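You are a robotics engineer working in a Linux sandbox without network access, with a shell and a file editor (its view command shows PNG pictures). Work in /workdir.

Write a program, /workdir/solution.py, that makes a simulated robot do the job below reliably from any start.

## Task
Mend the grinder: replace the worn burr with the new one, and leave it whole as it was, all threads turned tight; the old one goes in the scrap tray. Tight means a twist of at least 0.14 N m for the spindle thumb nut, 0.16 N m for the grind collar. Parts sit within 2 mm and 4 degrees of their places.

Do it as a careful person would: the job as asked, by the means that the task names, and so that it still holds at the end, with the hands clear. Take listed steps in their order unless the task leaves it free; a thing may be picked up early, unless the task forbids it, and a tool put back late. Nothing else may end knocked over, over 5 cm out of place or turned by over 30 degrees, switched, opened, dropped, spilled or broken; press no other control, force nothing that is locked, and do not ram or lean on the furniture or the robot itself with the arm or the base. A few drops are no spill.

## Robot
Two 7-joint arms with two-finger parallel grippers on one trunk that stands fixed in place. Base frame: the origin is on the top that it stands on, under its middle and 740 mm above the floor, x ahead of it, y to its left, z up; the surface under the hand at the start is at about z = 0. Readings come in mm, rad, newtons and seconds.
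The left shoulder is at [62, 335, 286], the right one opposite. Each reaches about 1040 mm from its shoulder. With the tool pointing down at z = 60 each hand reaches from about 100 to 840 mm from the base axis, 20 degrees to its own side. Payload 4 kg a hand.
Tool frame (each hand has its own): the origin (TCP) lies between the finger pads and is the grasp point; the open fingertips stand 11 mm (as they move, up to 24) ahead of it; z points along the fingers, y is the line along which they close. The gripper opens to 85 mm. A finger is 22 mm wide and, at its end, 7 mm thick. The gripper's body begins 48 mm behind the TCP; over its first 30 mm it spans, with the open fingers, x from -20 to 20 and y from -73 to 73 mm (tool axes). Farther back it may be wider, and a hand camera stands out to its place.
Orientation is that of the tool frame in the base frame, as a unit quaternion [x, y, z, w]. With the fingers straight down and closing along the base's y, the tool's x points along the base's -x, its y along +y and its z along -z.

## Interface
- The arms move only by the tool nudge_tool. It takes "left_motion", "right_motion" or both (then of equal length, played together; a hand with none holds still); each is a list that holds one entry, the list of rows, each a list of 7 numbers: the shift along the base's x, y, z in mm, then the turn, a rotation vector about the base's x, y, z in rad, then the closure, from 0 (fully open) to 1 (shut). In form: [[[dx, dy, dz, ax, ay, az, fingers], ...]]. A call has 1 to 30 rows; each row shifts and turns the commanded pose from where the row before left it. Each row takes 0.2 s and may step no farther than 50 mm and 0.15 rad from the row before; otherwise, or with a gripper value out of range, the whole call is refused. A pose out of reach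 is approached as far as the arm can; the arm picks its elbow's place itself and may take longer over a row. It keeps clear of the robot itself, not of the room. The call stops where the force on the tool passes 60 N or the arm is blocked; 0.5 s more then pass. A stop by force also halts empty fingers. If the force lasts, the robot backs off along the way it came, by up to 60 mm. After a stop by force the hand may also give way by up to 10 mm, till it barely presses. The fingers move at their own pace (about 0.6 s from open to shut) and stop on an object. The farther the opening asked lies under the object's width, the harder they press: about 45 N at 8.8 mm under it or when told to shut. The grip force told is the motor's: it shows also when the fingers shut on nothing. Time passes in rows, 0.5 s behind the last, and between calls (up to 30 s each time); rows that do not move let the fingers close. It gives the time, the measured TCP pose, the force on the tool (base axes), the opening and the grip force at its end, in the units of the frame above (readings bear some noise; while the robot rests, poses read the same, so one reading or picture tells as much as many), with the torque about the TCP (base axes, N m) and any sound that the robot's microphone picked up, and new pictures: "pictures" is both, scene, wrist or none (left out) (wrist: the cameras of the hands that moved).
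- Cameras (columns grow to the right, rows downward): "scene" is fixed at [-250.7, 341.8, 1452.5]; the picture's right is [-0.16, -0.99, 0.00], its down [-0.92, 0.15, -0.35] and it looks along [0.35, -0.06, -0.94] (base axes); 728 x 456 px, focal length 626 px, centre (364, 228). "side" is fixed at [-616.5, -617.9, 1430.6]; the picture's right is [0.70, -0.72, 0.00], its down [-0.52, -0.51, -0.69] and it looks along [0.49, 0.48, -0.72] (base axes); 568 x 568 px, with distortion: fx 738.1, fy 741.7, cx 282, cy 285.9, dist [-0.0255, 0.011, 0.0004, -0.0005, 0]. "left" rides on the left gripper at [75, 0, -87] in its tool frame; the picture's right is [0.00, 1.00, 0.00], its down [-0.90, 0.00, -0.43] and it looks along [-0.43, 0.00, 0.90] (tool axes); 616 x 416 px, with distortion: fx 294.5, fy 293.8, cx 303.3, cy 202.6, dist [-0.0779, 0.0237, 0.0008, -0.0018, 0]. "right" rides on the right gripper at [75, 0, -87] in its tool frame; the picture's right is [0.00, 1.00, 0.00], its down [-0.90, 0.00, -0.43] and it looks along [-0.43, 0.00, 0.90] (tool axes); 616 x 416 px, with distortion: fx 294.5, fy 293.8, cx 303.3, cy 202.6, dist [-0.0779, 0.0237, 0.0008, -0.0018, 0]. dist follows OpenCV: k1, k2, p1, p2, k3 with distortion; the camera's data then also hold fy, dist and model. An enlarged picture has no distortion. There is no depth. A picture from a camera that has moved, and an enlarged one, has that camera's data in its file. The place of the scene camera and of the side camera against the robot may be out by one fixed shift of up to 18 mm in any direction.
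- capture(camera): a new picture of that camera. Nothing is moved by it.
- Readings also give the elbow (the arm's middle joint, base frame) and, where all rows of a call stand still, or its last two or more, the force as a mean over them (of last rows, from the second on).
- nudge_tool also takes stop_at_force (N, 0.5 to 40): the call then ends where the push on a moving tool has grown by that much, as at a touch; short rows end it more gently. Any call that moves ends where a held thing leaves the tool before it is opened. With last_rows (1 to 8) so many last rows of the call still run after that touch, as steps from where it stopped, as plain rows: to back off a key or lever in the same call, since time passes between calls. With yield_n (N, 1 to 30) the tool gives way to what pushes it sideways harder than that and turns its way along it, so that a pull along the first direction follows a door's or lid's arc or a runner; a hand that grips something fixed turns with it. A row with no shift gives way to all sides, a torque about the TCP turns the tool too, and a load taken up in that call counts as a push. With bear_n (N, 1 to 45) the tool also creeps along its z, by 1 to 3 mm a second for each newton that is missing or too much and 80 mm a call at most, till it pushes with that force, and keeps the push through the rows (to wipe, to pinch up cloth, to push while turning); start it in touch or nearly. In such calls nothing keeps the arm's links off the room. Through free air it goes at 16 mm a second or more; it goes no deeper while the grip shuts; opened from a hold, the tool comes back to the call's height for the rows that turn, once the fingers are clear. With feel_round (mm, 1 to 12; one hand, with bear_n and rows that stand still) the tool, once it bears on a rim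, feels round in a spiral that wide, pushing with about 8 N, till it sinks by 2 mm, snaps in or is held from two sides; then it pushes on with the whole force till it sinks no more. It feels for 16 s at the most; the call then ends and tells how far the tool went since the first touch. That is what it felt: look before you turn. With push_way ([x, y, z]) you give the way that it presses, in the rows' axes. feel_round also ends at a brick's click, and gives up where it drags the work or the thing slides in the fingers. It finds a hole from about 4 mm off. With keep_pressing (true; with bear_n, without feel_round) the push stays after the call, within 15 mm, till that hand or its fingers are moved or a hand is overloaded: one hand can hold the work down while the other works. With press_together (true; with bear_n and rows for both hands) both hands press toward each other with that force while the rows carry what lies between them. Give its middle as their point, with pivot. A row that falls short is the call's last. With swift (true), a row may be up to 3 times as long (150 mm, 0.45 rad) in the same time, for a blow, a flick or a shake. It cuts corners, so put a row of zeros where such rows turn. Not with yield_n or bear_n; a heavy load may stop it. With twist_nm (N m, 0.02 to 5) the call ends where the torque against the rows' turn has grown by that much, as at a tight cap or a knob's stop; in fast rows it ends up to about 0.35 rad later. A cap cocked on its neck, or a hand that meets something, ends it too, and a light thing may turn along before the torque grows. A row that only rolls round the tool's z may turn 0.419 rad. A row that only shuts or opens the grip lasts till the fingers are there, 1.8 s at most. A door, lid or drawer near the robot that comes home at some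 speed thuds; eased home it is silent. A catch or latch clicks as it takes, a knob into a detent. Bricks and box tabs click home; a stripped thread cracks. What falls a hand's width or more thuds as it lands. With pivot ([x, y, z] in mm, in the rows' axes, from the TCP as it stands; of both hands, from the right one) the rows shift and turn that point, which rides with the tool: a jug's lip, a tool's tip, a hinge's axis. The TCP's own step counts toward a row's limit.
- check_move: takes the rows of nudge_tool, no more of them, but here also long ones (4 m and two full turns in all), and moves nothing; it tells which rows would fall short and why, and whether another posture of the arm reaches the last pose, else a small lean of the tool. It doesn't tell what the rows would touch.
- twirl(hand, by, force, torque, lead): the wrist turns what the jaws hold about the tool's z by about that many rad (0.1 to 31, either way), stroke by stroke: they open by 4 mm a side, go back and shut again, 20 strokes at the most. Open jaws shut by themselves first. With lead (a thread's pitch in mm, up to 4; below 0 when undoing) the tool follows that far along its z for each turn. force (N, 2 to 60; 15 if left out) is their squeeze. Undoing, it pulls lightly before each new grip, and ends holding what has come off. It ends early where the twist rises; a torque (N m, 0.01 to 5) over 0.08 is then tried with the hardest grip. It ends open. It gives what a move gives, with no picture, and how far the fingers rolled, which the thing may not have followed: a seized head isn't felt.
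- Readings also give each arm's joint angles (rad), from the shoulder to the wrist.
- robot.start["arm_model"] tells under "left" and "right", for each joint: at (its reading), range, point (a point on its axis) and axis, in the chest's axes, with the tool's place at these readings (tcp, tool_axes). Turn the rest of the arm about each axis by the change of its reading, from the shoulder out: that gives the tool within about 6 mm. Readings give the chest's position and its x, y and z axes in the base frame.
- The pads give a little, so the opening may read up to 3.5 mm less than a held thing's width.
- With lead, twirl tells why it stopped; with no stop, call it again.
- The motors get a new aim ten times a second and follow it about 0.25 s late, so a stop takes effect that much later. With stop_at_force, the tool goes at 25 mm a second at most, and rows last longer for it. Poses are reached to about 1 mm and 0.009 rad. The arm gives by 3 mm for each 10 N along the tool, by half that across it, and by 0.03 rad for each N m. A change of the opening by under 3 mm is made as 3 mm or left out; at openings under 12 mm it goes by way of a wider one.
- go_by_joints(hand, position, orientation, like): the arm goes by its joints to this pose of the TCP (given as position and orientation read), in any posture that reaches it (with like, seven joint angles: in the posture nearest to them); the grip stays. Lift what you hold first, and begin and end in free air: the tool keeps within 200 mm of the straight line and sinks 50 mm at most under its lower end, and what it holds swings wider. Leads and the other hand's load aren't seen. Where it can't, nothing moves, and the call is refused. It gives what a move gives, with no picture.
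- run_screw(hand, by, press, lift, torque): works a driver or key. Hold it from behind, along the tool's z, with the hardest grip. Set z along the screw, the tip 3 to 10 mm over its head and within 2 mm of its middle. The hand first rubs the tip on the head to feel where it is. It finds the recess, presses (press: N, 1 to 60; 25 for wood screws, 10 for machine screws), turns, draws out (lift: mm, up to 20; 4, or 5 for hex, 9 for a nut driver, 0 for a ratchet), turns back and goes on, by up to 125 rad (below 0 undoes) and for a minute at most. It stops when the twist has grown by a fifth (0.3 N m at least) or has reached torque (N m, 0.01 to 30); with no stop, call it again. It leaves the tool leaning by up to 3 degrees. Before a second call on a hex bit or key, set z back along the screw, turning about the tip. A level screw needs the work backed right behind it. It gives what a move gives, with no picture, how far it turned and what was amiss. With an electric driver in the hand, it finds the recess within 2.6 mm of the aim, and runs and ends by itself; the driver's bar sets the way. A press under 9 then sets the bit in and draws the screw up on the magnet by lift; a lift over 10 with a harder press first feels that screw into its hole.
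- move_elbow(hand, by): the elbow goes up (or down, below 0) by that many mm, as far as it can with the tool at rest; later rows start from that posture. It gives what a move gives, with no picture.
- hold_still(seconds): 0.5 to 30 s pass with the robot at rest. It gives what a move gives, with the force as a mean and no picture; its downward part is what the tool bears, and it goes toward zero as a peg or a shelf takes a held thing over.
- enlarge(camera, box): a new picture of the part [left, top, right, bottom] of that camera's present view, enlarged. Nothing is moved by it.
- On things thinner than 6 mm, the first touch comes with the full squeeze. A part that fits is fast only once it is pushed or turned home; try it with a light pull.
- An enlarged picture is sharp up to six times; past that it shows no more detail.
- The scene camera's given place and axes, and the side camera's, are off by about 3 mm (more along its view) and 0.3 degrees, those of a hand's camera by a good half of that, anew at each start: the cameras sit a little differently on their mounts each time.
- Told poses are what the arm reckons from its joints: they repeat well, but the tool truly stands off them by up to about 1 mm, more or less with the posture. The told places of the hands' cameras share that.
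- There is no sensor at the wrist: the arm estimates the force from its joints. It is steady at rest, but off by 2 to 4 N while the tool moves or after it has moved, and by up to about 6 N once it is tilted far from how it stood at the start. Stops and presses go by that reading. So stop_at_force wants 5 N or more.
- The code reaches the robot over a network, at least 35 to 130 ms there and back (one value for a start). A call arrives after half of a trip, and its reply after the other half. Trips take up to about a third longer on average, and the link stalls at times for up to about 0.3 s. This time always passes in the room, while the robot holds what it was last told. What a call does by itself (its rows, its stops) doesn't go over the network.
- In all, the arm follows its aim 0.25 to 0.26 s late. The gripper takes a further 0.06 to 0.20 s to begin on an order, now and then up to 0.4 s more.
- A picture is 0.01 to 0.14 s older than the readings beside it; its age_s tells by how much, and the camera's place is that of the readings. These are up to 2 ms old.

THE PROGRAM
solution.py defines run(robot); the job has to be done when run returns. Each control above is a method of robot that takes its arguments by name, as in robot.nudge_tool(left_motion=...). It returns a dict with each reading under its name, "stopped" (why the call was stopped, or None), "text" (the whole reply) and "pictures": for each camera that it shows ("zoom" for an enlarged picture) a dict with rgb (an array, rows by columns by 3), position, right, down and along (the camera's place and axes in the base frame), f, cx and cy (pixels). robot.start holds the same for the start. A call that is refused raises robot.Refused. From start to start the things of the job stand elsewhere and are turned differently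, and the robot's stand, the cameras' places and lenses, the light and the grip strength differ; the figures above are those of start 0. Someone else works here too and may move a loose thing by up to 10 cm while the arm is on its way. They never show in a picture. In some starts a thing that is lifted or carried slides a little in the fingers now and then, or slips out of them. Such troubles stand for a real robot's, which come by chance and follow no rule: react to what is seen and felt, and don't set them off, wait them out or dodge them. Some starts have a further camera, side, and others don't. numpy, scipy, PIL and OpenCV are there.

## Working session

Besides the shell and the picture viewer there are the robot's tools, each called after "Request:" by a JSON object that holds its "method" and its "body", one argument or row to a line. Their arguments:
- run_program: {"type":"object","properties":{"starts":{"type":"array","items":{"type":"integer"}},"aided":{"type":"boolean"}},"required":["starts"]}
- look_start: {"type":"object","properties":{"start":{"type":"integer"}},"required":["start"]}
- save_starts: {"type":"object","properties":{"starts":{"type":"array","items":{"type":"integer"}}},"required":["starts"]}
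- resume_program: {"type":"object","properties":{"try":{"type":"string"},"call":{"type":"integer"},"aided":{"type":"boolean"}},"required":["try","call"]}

Start 0 reads:
t: 0.0
left_position: [424.3, 461.3, 409.4]
left_orientation: [0.001, 1.0, 0.0, 0.001]
left_contact_force: [0.0, 0.0, 0.1]
left_moment: [-0.01, 0.02, -0.01]
left_width: 85.1
left_gripper_force: 0.1
left_joint angles: [0.454, 0.246, 1.084, 1.363, -0.218, 1.656, -2.541]
left_elbow: [161.0, 291.2, 692.9]
right_position: [456.9, 51.7, 361.9]
right_orientation: [0.001, 1.0, 0.0, 0.0]
right_contact_force: [0.0, 0.0, 0.0]
right_moment: [0.0, -0.01, -0.01]
right_width: 85.1
right_gripper_force: 0.0
right_joint angles: [0.728, 0.607, -0.086, 0.838, 0.049, 1.698, 2.349]
right_elbow: [243.0, -174.0, 631.2]
chest position: [0.1, 0.2, 285.8]
chest axes: [[1.0, -0.0005, 0.0], [0.0005, 1.0, 0.0], [0.0, 0.0, 1.0]]
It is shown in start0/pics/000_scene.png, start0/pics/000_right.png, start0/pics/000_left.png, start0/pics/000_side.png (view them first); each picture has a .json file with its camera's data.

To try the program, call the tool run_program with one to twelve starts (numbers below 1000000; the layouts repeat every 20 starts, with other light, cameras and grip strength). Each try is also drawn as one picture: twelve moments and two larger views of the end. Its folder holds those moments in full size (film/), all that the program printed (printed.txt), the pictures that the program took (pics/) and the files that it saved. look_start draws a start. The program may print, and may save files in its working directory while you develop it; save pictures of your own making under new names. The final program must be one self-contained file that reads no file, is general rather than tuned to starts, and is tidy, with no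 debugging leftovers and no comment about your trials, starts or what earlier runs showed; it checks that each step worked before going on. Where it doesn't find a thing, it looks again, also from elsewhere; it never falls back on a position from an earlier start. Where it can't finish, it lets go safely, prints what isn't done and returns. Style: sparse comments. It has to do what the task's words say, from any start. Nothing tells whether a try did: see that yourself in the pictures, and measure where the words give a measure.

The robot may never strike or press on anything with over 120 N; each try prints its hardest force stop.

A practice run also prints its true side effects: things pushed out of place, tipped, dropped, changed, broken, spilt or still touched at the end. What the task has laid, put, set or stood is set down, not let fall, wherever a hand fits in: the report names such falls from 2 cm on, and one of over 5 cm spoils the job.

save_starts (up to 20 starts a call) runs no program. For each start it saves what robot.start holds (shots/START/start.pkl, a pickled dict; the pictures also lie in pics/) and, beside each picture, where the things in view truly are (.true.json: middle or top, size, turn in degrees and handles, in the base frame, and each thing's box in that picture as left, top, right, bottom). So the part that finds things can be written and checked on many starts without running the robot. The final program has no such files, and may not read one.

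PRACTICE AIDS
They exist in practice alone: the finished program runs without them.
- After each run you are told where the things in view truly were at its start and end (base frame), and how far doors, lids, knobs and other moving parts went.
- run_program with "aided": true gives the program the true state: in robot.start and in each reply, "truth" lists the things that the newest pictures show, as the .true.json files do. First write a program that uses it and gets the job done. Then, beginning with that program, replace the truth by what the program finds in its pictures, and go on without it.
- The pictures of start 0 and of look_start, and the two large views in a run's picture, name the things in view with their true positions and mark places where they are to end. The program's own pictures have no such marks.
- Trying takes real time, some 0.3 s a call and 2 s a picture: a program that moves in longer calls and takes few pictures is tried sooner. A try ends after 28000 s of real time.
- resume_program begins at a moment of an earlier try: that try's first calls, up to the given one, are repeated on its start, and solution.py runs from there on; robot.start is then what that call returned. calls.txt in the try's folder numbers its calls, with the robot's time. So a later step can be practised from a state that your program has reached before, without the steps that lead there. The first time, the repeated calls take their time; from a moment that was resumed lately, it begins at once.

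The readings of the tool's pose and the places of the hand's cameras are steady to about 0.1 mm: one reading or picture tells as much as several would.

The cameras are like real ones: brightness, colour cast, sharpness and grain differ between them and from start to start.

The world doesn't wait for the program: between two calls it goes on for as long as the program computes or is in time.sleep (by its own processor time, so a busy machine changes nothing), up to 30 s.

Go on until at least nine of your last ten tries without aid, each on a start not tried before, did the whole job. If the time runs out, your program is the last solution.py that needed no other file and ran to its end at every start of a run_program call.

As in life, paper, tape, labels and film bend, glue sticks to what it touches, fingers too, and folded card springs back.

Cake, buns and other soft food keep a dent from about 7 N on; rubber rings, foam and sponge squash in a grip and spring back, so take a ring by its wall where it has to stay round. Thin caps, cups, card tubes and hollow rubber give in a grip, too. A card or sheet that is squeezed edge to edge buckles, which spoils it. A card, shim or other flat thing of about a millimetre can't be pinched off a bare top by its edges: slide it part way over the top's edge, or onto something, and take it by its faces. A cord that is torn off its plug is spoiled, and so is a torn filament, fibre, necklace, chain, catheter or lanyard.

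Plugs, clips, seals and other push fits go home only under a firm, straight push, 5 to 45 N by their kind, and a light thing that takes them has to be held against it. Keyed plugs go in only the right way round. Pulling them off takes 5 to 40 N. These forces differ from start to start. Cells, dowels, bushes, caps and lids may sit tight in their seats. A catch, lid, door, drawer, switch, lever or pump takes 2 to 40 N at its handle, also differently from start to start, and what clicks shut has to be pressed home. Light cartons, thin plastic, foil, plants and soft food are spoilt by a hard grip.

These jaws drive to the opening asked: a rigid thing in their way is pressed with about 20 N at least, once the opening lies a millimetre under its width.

```bash
cd /workdir; ls -laR . | head -50; cat start0/pics/*.json; nproc; free -g; python3 -V
```

```text
.:
total 16
drwxr-xr-x  4 agent agent 4096 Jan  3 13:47 .
drwxr-xr-x 22 root  root  4096 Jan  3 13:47 ..
drwxr-xr-x  2 agent agent 4096 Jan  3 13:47 pics
drwxr-xr-x  3 agent agent 4096 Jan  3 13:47 start0

./pics:
total 8
drwxr-xr-x 2 agent agent 4096 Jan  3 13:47 .
drwxr-xr-x 4 agent agent 4096 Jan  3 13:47 ..

./start0:
total 12
drwxr-xr-x 3 agent agent 4096 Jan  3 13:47 .
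drwxr-xr-x 4 agent agent 4096 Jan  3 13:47 ..
drwxr-xr-x 2 agent agent 4096 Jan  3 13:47 pics

./start0/pics:
total 1540
drwxr-xr-x 2 agent agent   4096 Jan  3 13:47 .
drwxr-xr-x 3 agent agent   4096 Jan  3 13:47 ..
-rw-r--r-- 1 agent agent    270 Jan  1  1970 000_left.json
-rw-r--r-- 1 agent agent 272779 Jan  1  1970 000_left.png
-rw-r--r-- 1 agent agent    269 Jan  1  1970 000_right.json
-rw-r--r-- 1 agent agent 333838 Jan  1  1970 000_right.png
-rw-r--r-- 1 agent agent    195 Jan  1  1970 000_scene.json
-rw-r--r-- 1 agent agent 500913 Jan  1  1970 000_scene.png
-rw-r--r-- 1 agent agent    276 Jan  1  1970 000_side.json
-rw-r--r-- 1 agent agent 436106 Jan  1  1970 000_side.png
{"position": [348.9, 461.5, 496.6], "right": [0.0019, 1.0, 0.0014], "down": [0.9019, -0.0024, 0.4318], "along": [0.4318, 0.0004, -0.9019], "f": 294.5, "cx": 303.3, "cy": 202.6, "fy": 293.8, "dist": [-0.0779, 0.0237, 0.0008, -0.0018, 0], "model": "radial", "age_s": 0.09}{"position": [381.6, 52.0, 448.4], "right": [0.0012, 1.0, 0.001], "down": [0.9031, -0.0015, 0.4294], "along": [0.4294, 0.0004, -0.9031], "f": 294.5, "cx": 303.3, "cy": 202.6, "fy": 293.8, "dist": [-0.0779, 0.0237, 0.0008, -0.0018, 0], "model": "radial", "age_s": 0.114}{"position": [-250.7, 341.8, 1452.5], "right": [-0.1627, -0.9867, 0.0], "down": [-0.9225, 0.1522, -0.3547], "along": [0.35, -0.0577, -0.935], "f": 626.4, "cx": 364.0, "cy": 228.0, "age_s": 0.107}{"position": [-616.5, -617.9, 1430.6], "right": [0.6987, -0.7155, 0.0], "down": [-0.5178, -0.5056, -0.6901], "along": [0.4937, 0.4821, -0.7237], "f": 738.1, "cx": 282.0, "cy": 285.9, "fy": 741.7, "dist": [-0.0255, 0.011, 0.0004, -0.0005, 0], "model": "radial", "age_s": 0.111}2
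               total        used        free      shared  buff/cache   available
Mem:               3           0           3           0           0           3
Swap:              0           0           0
Python 3.13.15
```

View /workdir/start0/pics/000_scene.png

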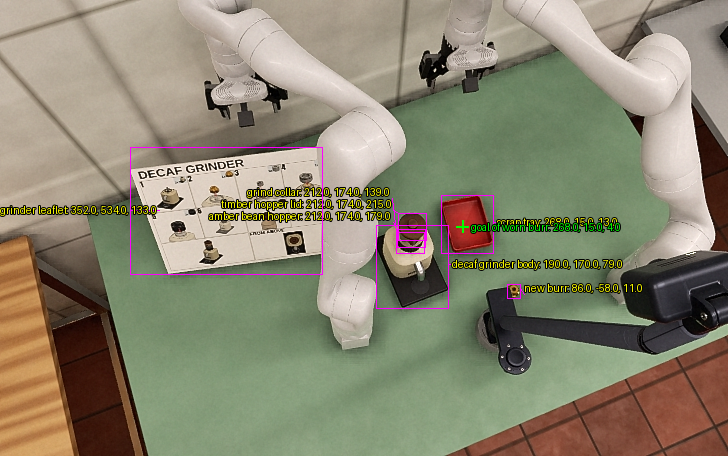

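View /workdir/start0/pics/000_right.png

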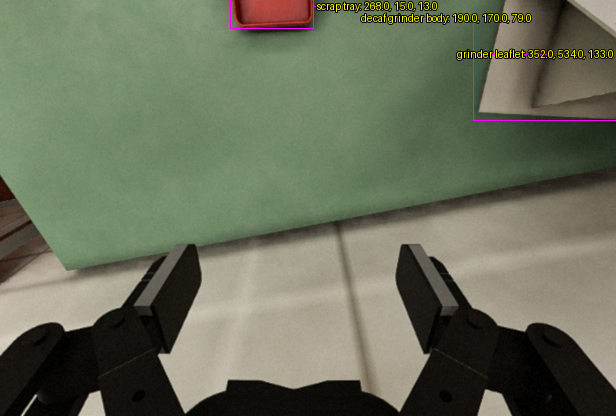

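View /workdir/start0/pics/000_left.png

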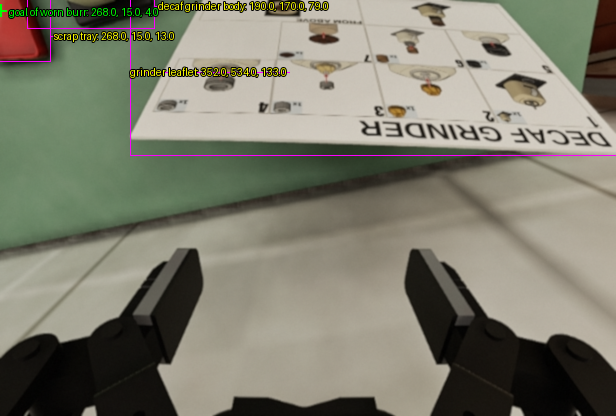

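View /workdir/start0/pics/000_side.png

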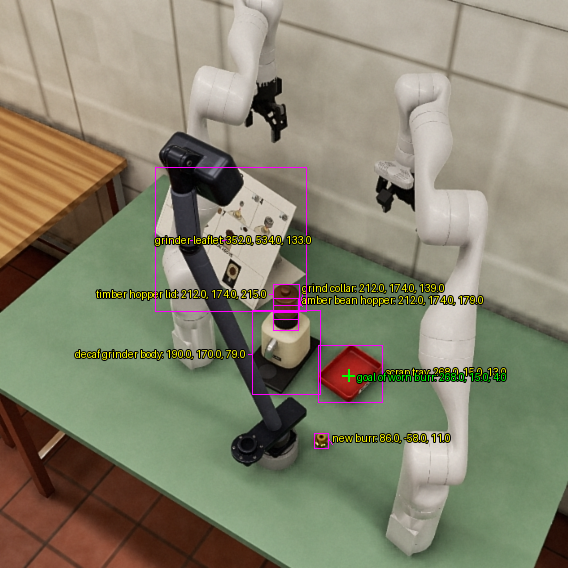

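Request:
{"method": "save_starts", "body": {
  "starts": [0,1,2,3,4,5,6,7,8,9,10,11,12,13,14,15,16,17,18,19]
}}

```text
shots/0: start.pkl, pics/000_scene.true.json, pics/000_right.true.json, pics/000_left.true.json, pics/000_side.true.json
shots/1: start.pkl, pics/000_scene.true.json, pics/000_right.true.json, pics/000_left.true.json, pics/000_side.true.json
shots/2: start.pkl, pics/000_scene.true.json, pics/000_right.true.json, pics/000_left.true.json, pics/000_side.true.json
shots/3: start.pkl, pics/000_scene.true.json, pics/000_right.true.json, pics/000_left.true.json, pics/000_side.true.json
shots/4: start.pkl, pics/000_scene.true.json, pics/000_right.true.json, pics/000_left.true.json, pics/000_side.true.json
shots/5: start.pkl, pics/000_scene.true.json, pics/000_right.true.json, pics/000_left.true.json, pics/000_side.true.json
shots/6: start.pkl, pics/000_scene.true.json, pics/000_right.true.json, pics/000_left.true.json, pics/000_side.true.json
shots/7: start.pkl, pics/000_scene.true.json, pics/000_right.true.json, pics/000_left.true.json, pics/000_side.true.json
shots/8: start.pkl, pics/000_scene.true.json, pics/000_right.true.json, pics/000_left.true.json, pics/000_side.true.json
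shots/9: start.pkl, pics/000_scene.true.json, pics/000_right.true.json, pics/000_left.true.json, pics/000_side.true.json
shots/10: start.pkl, pics/000_scene.true.json, pics/000_right.true.json, pics/000_left.true.json, pics/000_side.true.json
shots/11: start.pkl, pics/000_scene.true.json, pics/000_right.true.json, pics/000_left.true.json, pics/000_side.true.json
shots/12: start.pkl, pics/000_scene.true.json, pics/000_right.true.json, pics/000_left.true.json, pics/000_side.true.json
shots/13: start.pkl, pics/000_scene.true.json, pics/000_right.true.json, pics/000_left.true.json, pics/000_side.true.json
shots/14: start.pkl, pics/000_scene.true.json, pics/000_right.true.json, pics/000_left.true.json, pics/000_side.true.json
shots/15: start.pkl, pics/000_scene.true.json, pics/000_right.true.json, pics/000_left.true.json, pics/000_side.true.json
shots/16: start.pkl, pics/000_scene.true.json, pics/000_right.true.json, pics/000_left.true.json, pics/000_side.true.json
shots/17: start.pkl, pics/000_scene.true.json, pics/000_right.true.json, pics/000_left.true.json, pics/000_side.true.json
shots/18: start.pkl, pics/000_scene.true.json, pics/000_right.true.json, pics/000_left.true.json, pics/000_side.true.json
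shots/19: start.pkl, pics/000_scene.true.json, pics/000_right.true.json, pics/000_left.true.json, pics/000_side.true.json
```

```bash
cd /workdir; ls shots/0 shots/0/pics shots/1/pics; cat shots/0/pics/000_scene.true.json; echo; python3 -c "
import pickle
d=pickle.load(open('shots/0/start.pkl','rb'))
for k,v in d.items():
    if k=='pictures':
        for c,p in v.items(): print(c,{a:(b if a!='rgb' else b.shape) for a,b in p.items()})
    else: print(k,v)
"
```

```text
shots/0:
pics
start.pkl

shots/0/pics:
000_left.json
000_left.png
000_left.true.json
000_right.json
000_right.png
000_right.true.json
000_scene.json
000_scene.png
000_scene.true.json
000_side.json
000_side.png
000_side.true.json

shots/1/pics:
000_left.json
000_left.png
000_left.true.json
000_right.json
000_right.png
000_right.true.json
000_scene.json
000_scene.png
000_scene.true.json
000_side.json
000_side.png
000_side.true.json
{"time_s": 0.0, "things": [{"name": "new burr", "centre": [86.0, -58.0, 11.0], "size": [32.0, 32.0, 22.0], "yaw": 42.0, "tilt": 0, "foot_top_z": [0.0, 22.0], "box": [507, 284, 520, 298]}, {"name": "amber bean hopper", "centre": [212.0, 174.0, 179.0], "size": [58.0, 58.0, 56.0], "yaw": -78.0, "tilt": 0, "foot_top_z": [151.0, 207.0], "box": [397, 229, 425, 247]}, {"name": "timber hopper lid", "centre": [212.0, 174.0, 215.0], "size": [59.0, 59.0, 28.0], "yaw": -78.0, "tilt": 0, "foot_top_z": [201.0, 229.0], "box": [398, 213, 426, 240]}, {"name": "grind collar", "centre": [212.0, 174.0, 139.0], "size": [59.0, 59.0, 36.0], "yaw": -78.0, "tilt": 0, "foot_top_z": [121.0, 157.0], "box": [396, 232, 424, 253]}, {"name": "decaf scrap", "top": [268.0, 15.0, 4.0], "size": [124.0, 94.0], "yaw": 2.0}, {"name": "grinder leaflet", "centre": [352.0, 534.0, 133.0], "size": [420.0, 193.0, 265.0], "yaw":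 -91.0, "tilt": 0, "foot_top_z": [0.0, 265.0], "box": [130, 147, 322, 274]}, {"name": "scrap tray", "centre": [268.0, 15.0, 13.0], "size": [130.0, 100.0, 25.0], "yaw": 2.0, "tilt": 0, "foot_top_z": [0.0, 25.0], "box": [441, 195, 493, 253]}, {"name": "decaf grinder body", "centre": [190.0, 170.0, 79.0], "size": [120.0, 185.0, 158.0], "yaw": -78.0, "tilt": 0, "foot_top_z": [0.0, 158.0], "box": [376, 225, 448, 308]}]}
stopped None
text t: 0.0
left_position: [424.3, 461.3, 409.4]
left_orientation: [0.001, 1.0, 0.0, 0.001]
left_contact_force: [0.0, 0.0, 0.1]
left_moment: [-0.01, 0.02, -0.01]
left_width: 85.1
left_gripper_force: 0.1
left_joint angles: [0.454, 0.246, 1.084, 1.363, -0.218, 1.656, -2.541]
left_elbow: [161.0, 291.2, 692.9]
right_position: [456.9, 51.7, 361.9]
right_orientation: [0.001, 1.0, 0.0, 0.0]
right_contact_force: [0.0, 0.0, 0.0]
right_moment: [0.0, -0.01, -0.01]
right_width: 85.1
right_gripper_force: 0.0
right_joint angles: [0.728, 0.607, -0.086, 0.838, 0.049, 1.698, 2.349]
right_elbow: [243.0, -174.0, 631.2]
chest position: [0.1, 0.2, 285.8]
chest axes: [[1.0, -0.0005, 0.0], [0.0005, 1.0, 0.0], [0.0, 0.0, 1.0]]
t 0.0
left_position [424.3, 461.3, 409.4]
left_orientation [0.001, 1.0, 0.0, 0.001]
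left_contact_force [0.0, 0.0, 0.1]
left_moment [-0.01, 0.02, -0.01]
left_width 85.1
left_gripper_force 0.1
left_joint angles [0.454, 0.246, 1.084, 1.363, -0.218, 1.656, -2.541]
left_elbow [161.0, 291.2, 692.9]
right_position [456.9, 51.7, 361.9]
right_orientation [0.001, 1.0, 0.0, 0.0]
right_contact_force [0.0, 0.0, 0.0]
right_moment [0.0, -0.01, -0.01]
right_width 85.1
right_gripper_force 0.0
right_joint angles [0.728, 0.607, -0.086, 0.838, 0.049, 1.698, 2.349]
right_elbow [243.0, -174.0, 631.2]
chest position [0.1, 0.2, 285.8]
chest axes [[1.0, -0.0005, 0.0], [0.0005, 1.0, 0.0], [0.0, 0.0, 1.0]]
scene {'position': array([-250.7,  341.8, 1452.5]), 'right': array([-0.1627, -0.9867,  0.    ]), 'down': array([-0.9225,  0.1522, -0.3547]), 'along': array([ 0.35  , -0.0577, -0.935 ]), 'f': 626.4, 'cx': 364.0, 'cy': 228.0, 'age_s': 0.107, 'rgb': (456, 728, 3)}
right {'position': array([381.6,  52. , 448.4]), 'right': array([0.0012, 1.    , 0.001 ]), 'down': array([ 0.9031, -0.0015,  0.4294]), 'along': array([ 4.294e-01,  4.000e-04, -9.031e-01]), 'f': 294.5, 'cx': 303.3, 'cy': 202.6, 'fy': 293.8, 'dist': array([-0.0779,  0.0237,  0.0008, -0.0018,  0.    ]), 'model': 'radial', 'age_s': 0.114, 'rgb': (416, 616, 3)}
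left {'position': array([348.9, 461.5, 496.6]), 'right': array([0.0019, 1.    , 0.0014]), 'down': array([ 0.9019, -0.0024,  0.4318]), 'along': array([ 4.318e-01,  4.000e-04, -9.019e-01]), 'f': 294.5, 'cx': 303.3, 'cy': 202.6, 'fy': 293.8, 'dist': array([-0.0779,  0.0237,  0.0008, -0.0018,  0.    ]), 'model': 'radial', 'age_s': 0.09, 'rgb': (416, 616, 3)}
side {'position': array([-616.5, -617.9, 1430.6]), 'right': array([ 0.6987, -0.7155,  0.    ]), 'down': array([-0.5178, -0.5056, -0.6901]), 'along': array([ 0.4937,  0.4821, -0.7237]), 'f': 738.1, 'cx': 282.0, 'cy': 285.9, 'fy': 741.7, 'dist': array([-0.0255,  0.011 ,  0.0004, -0.0005,  0.    ]), 'model': 'radial', 'age_s': 0.111, 'rgb': (568, 568, 3)}
arm_model {'left': {'at': [0.45344, 0.24592, 1.08367, 1.3638, -0.21886, 1.65684, -2.54207], 'range': [[-3.05433, 3.05433], [-2.19911, 2.19911], [-3.05433, 3.05433], [0.03491, 2.53073], [-3.05433, 3.05433], [-2.04204, 2.04204], [-3.05433, 3.05433]], 'point': [[60.0, 330.0, -128.3], [62.4, 334.8, 0.0], [111.2, 318.1, 204.1], [160.8, 290.6, 406.8], [336.0, 402.5, 423.7], [423.3, 461.7, 433.0], [423.8, 461.6, 265.6]], 'axis': [[0.0, 0.0, -1.0], [0.4381, 0.8989, 0.0], [0.2188, -0.1066, 0.9699], [-0.5655, 0.7962, 0.2151], [0.8232, 0.5609, 0.0878], [-0.563, 0.8265, -0.0012], [0.0023, 0.0001, -1.0]], 'slides': [False, False, False, False, False, False, False], 'tcp': [424.1, 461.6, 123.5], 'tool_axes': [[-1.0, 0.0016, -0.0023], [0.0016, 1.0, 0.0001], [0.0023, 0.0001, -1.0]]}, 'right': {'at': [0.72798, 0.60825, -0.08535, 0.83723, 0.04922, 1.69838, 2.34921], 'range': [[-3.05433, 3.05433], [-2.19911, 2.19911], [-3.05433, 3.05433], [0.03491, 2.53073], [-3.05433, 3.05433], [-2.04204, 2.04204], [-3.05433, 3.05433]], 'point': [[60.0, -330.0, -128.3], [63.6, -334.0, 0.0], [157.6, -258.8,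 172.7], [242.8, -174.4, 345.7], [383.4, -22.8, 372.3], [457.1, 52.1, 385.7], [456.9, 52.1, 218.3]], 'axis': [[0.0, 0.0, 1.0], [-0.6653, 0.7466, 0.0], [-0.4266, -0.3802, -0.8207], [-0.7151, 0.6973, 0.0487], [-0.6969, -0.7059, -0.1265], [-0.7116, 0.7026, 0.0], [0.0005, 0.0006, 1.0]], 'slides': [False, False, False, False, False, False, False], 'tcp': [456.9, 52.1, 76.2], 'tool_axes': [[-1.0, 0.0006, 0.0005], [0.0006, 1.0, -0.0006], [-0.0005, -0.0006, -1.0]]}}
```

```bash
cd /workdir; python3 -c "
import pickle,json,numpy as np,cv2
ims=[]
for s in range(20):
    d=pickle.load(open(f'shots/{s}/start.pkl','rb'))
    im=d['pictures']['scene']['rgb'].copy()
    print(s,list(d['pictures']),im.shape,d['pictures']['scene']['position'],d['pictures']['scene']['f'],d['left_position'],d['right_position'])
    cv2.putText(im,str(s),(10,30),0,1,(255,255,0),2)
    ims.append(im)
import os
os.makedirs('v',exist_ok=True)
for k in range(0,20,4):
    m=np.vstack([np.hstack(ims[k:k+2]),np.hstack(ims[k+2:k+4])])
    cv2.imwrite(f'v/scene{k}.png',m[...,::-1])
"; pip list 2>/dev/null
```

```text
0 ['scene', 'right', 'left', 'side'] (456, 728, 3) [-250.7  341.8 1452.5] 626.4 [424.3, 461.3, 409.4] [456.9, 51.7, 361.9]
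1 ['scene', 'right', 'left', 'side'] (456, 728, 3) [-149.5 -978.  1390.9] 626.4 [306.3, 342.9, 462.9] [376.0, 17.9, 362.1]
2 ['scene', 'right', 'left', 'side'] (456, 728, 3) [ -40.3   61.5 1083.3] 604.7 [332.0, 176.5, 406.3] [373.3, -47.7, 448.8]
3 ['scene', 'right', 'left', 'side'] (456, 728, 3) [  12.4  118.6 1560.3] 591.2 [302.0, 451.9, 444.2] [456.7, 55.6, 363.3]
4 ['scene', 'right', 'left', 'side'] (456, 728, 3) [ -82.6  224.6 1162.1] 590.3 [367.8, 79.6, 414.3] [320.0, -197.3, 442.4]
5 ['scene', 'right', 'left', 'side'] (456, 728, 3) [-110.8   83.6 1171.1] 626.4 [283.8, 245.6, 434.9] [373.1, -48.8, 443.2]
6 ['scene', 'right', 'left', 'side'] (456, 728, 3) [ -68.3   96.6 1114.2] 626.4 [373.8, 394.5, 446.9] [372.9, -46.6, 405.2]
7 ['scene', 'right', 'left', 'side'] (456, 728, 3) [-103.9  298.5 1187.6] 626.4 [364.3, 93.9, 362.3] [332.2, -176.4, 484.5]
8 ['scene', 'right', 'left', 'side'] (456, 728, 3) [ -48.   273.  1119.4] 602.6 [320.9, 196.9, 463.8] [363.0, -99.9, 385.2]
9 ['scene', 'right', 'left', 'side'] (456, 728, 3) [ -25.1  117.9 1079.9] 626.4 [397.7, 370.8, 436.7] [369.2, -70.9, 362.5]
10 ['scene', 'right', 'left', 'side'] (456, 728, 3) [   3.5   19.1 1207.1] 617.1 [246.1, 284.3, 479.2] [376.2, 7.5, 441.7]
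11 ['scene', 'right', 'left', 'side'] (456, 728, 3) [ 659.4  375.6 1206.8] 539.6 [352.7, 130.9, 441.7] [323.4, -192.6, 466.1]
12 ['scene', 'right', 'left', 'side'] (456, 728, 3) [ -53.9 -316.6 1180.7] 626.4 [382.2, 257.3, 386.3] [457.1, -51.4, 362.3]
13 ['scene', 'right', 'left', 'side'] (456, 728, 3) [ -66.4  154.  1170.9] 535.6 [316.1, 205.5, 398.8] [367.5, -81.3, 411.2]
14 ['scene', 'right', 'left', 'side'] (456, 728, 3) [-164.1  325.2 1135.6] 626.4 [327.1, 185.4, 463.9] [362.7, -97.6, 362.7]
15 ['scene', 'right', 'left', 'side'] (456, 728, 3) [ -37.3  245.4 1146.9] 626.4 [327.1, 185.8, 491.2] [453.0, -77.9, 362.4]
16 ['scene', 'right', 'left', 'side'] (456, 728, 3) [-213.1 -142.1 1455.1] 626.4 [350.4, 137.6, 414.1] [348.0, -140.1, 443.7]
17 ['scene', 'right', 'left', 'side'] (456, 728, 3) [-127.8  187.9 1370.4] 626.4 [304.8, 220.4, 422.1] [357.8, -113.9, 416.2]
18 ['scene', 'right', 'left', 'side'] (456, 728, 3) [ -49.   186.1 1119.7] 601.4 [327.5, 184.5, 475.5] [367.0, -83.3, 435.3]
19 ['scene', 'right', 'left', 'side'] (456, 728, 3) [ -30.8  125.  1134.7] 626.4 [321.5, 195.2, 449.6] [372.8, -51.2, 456.8]
```

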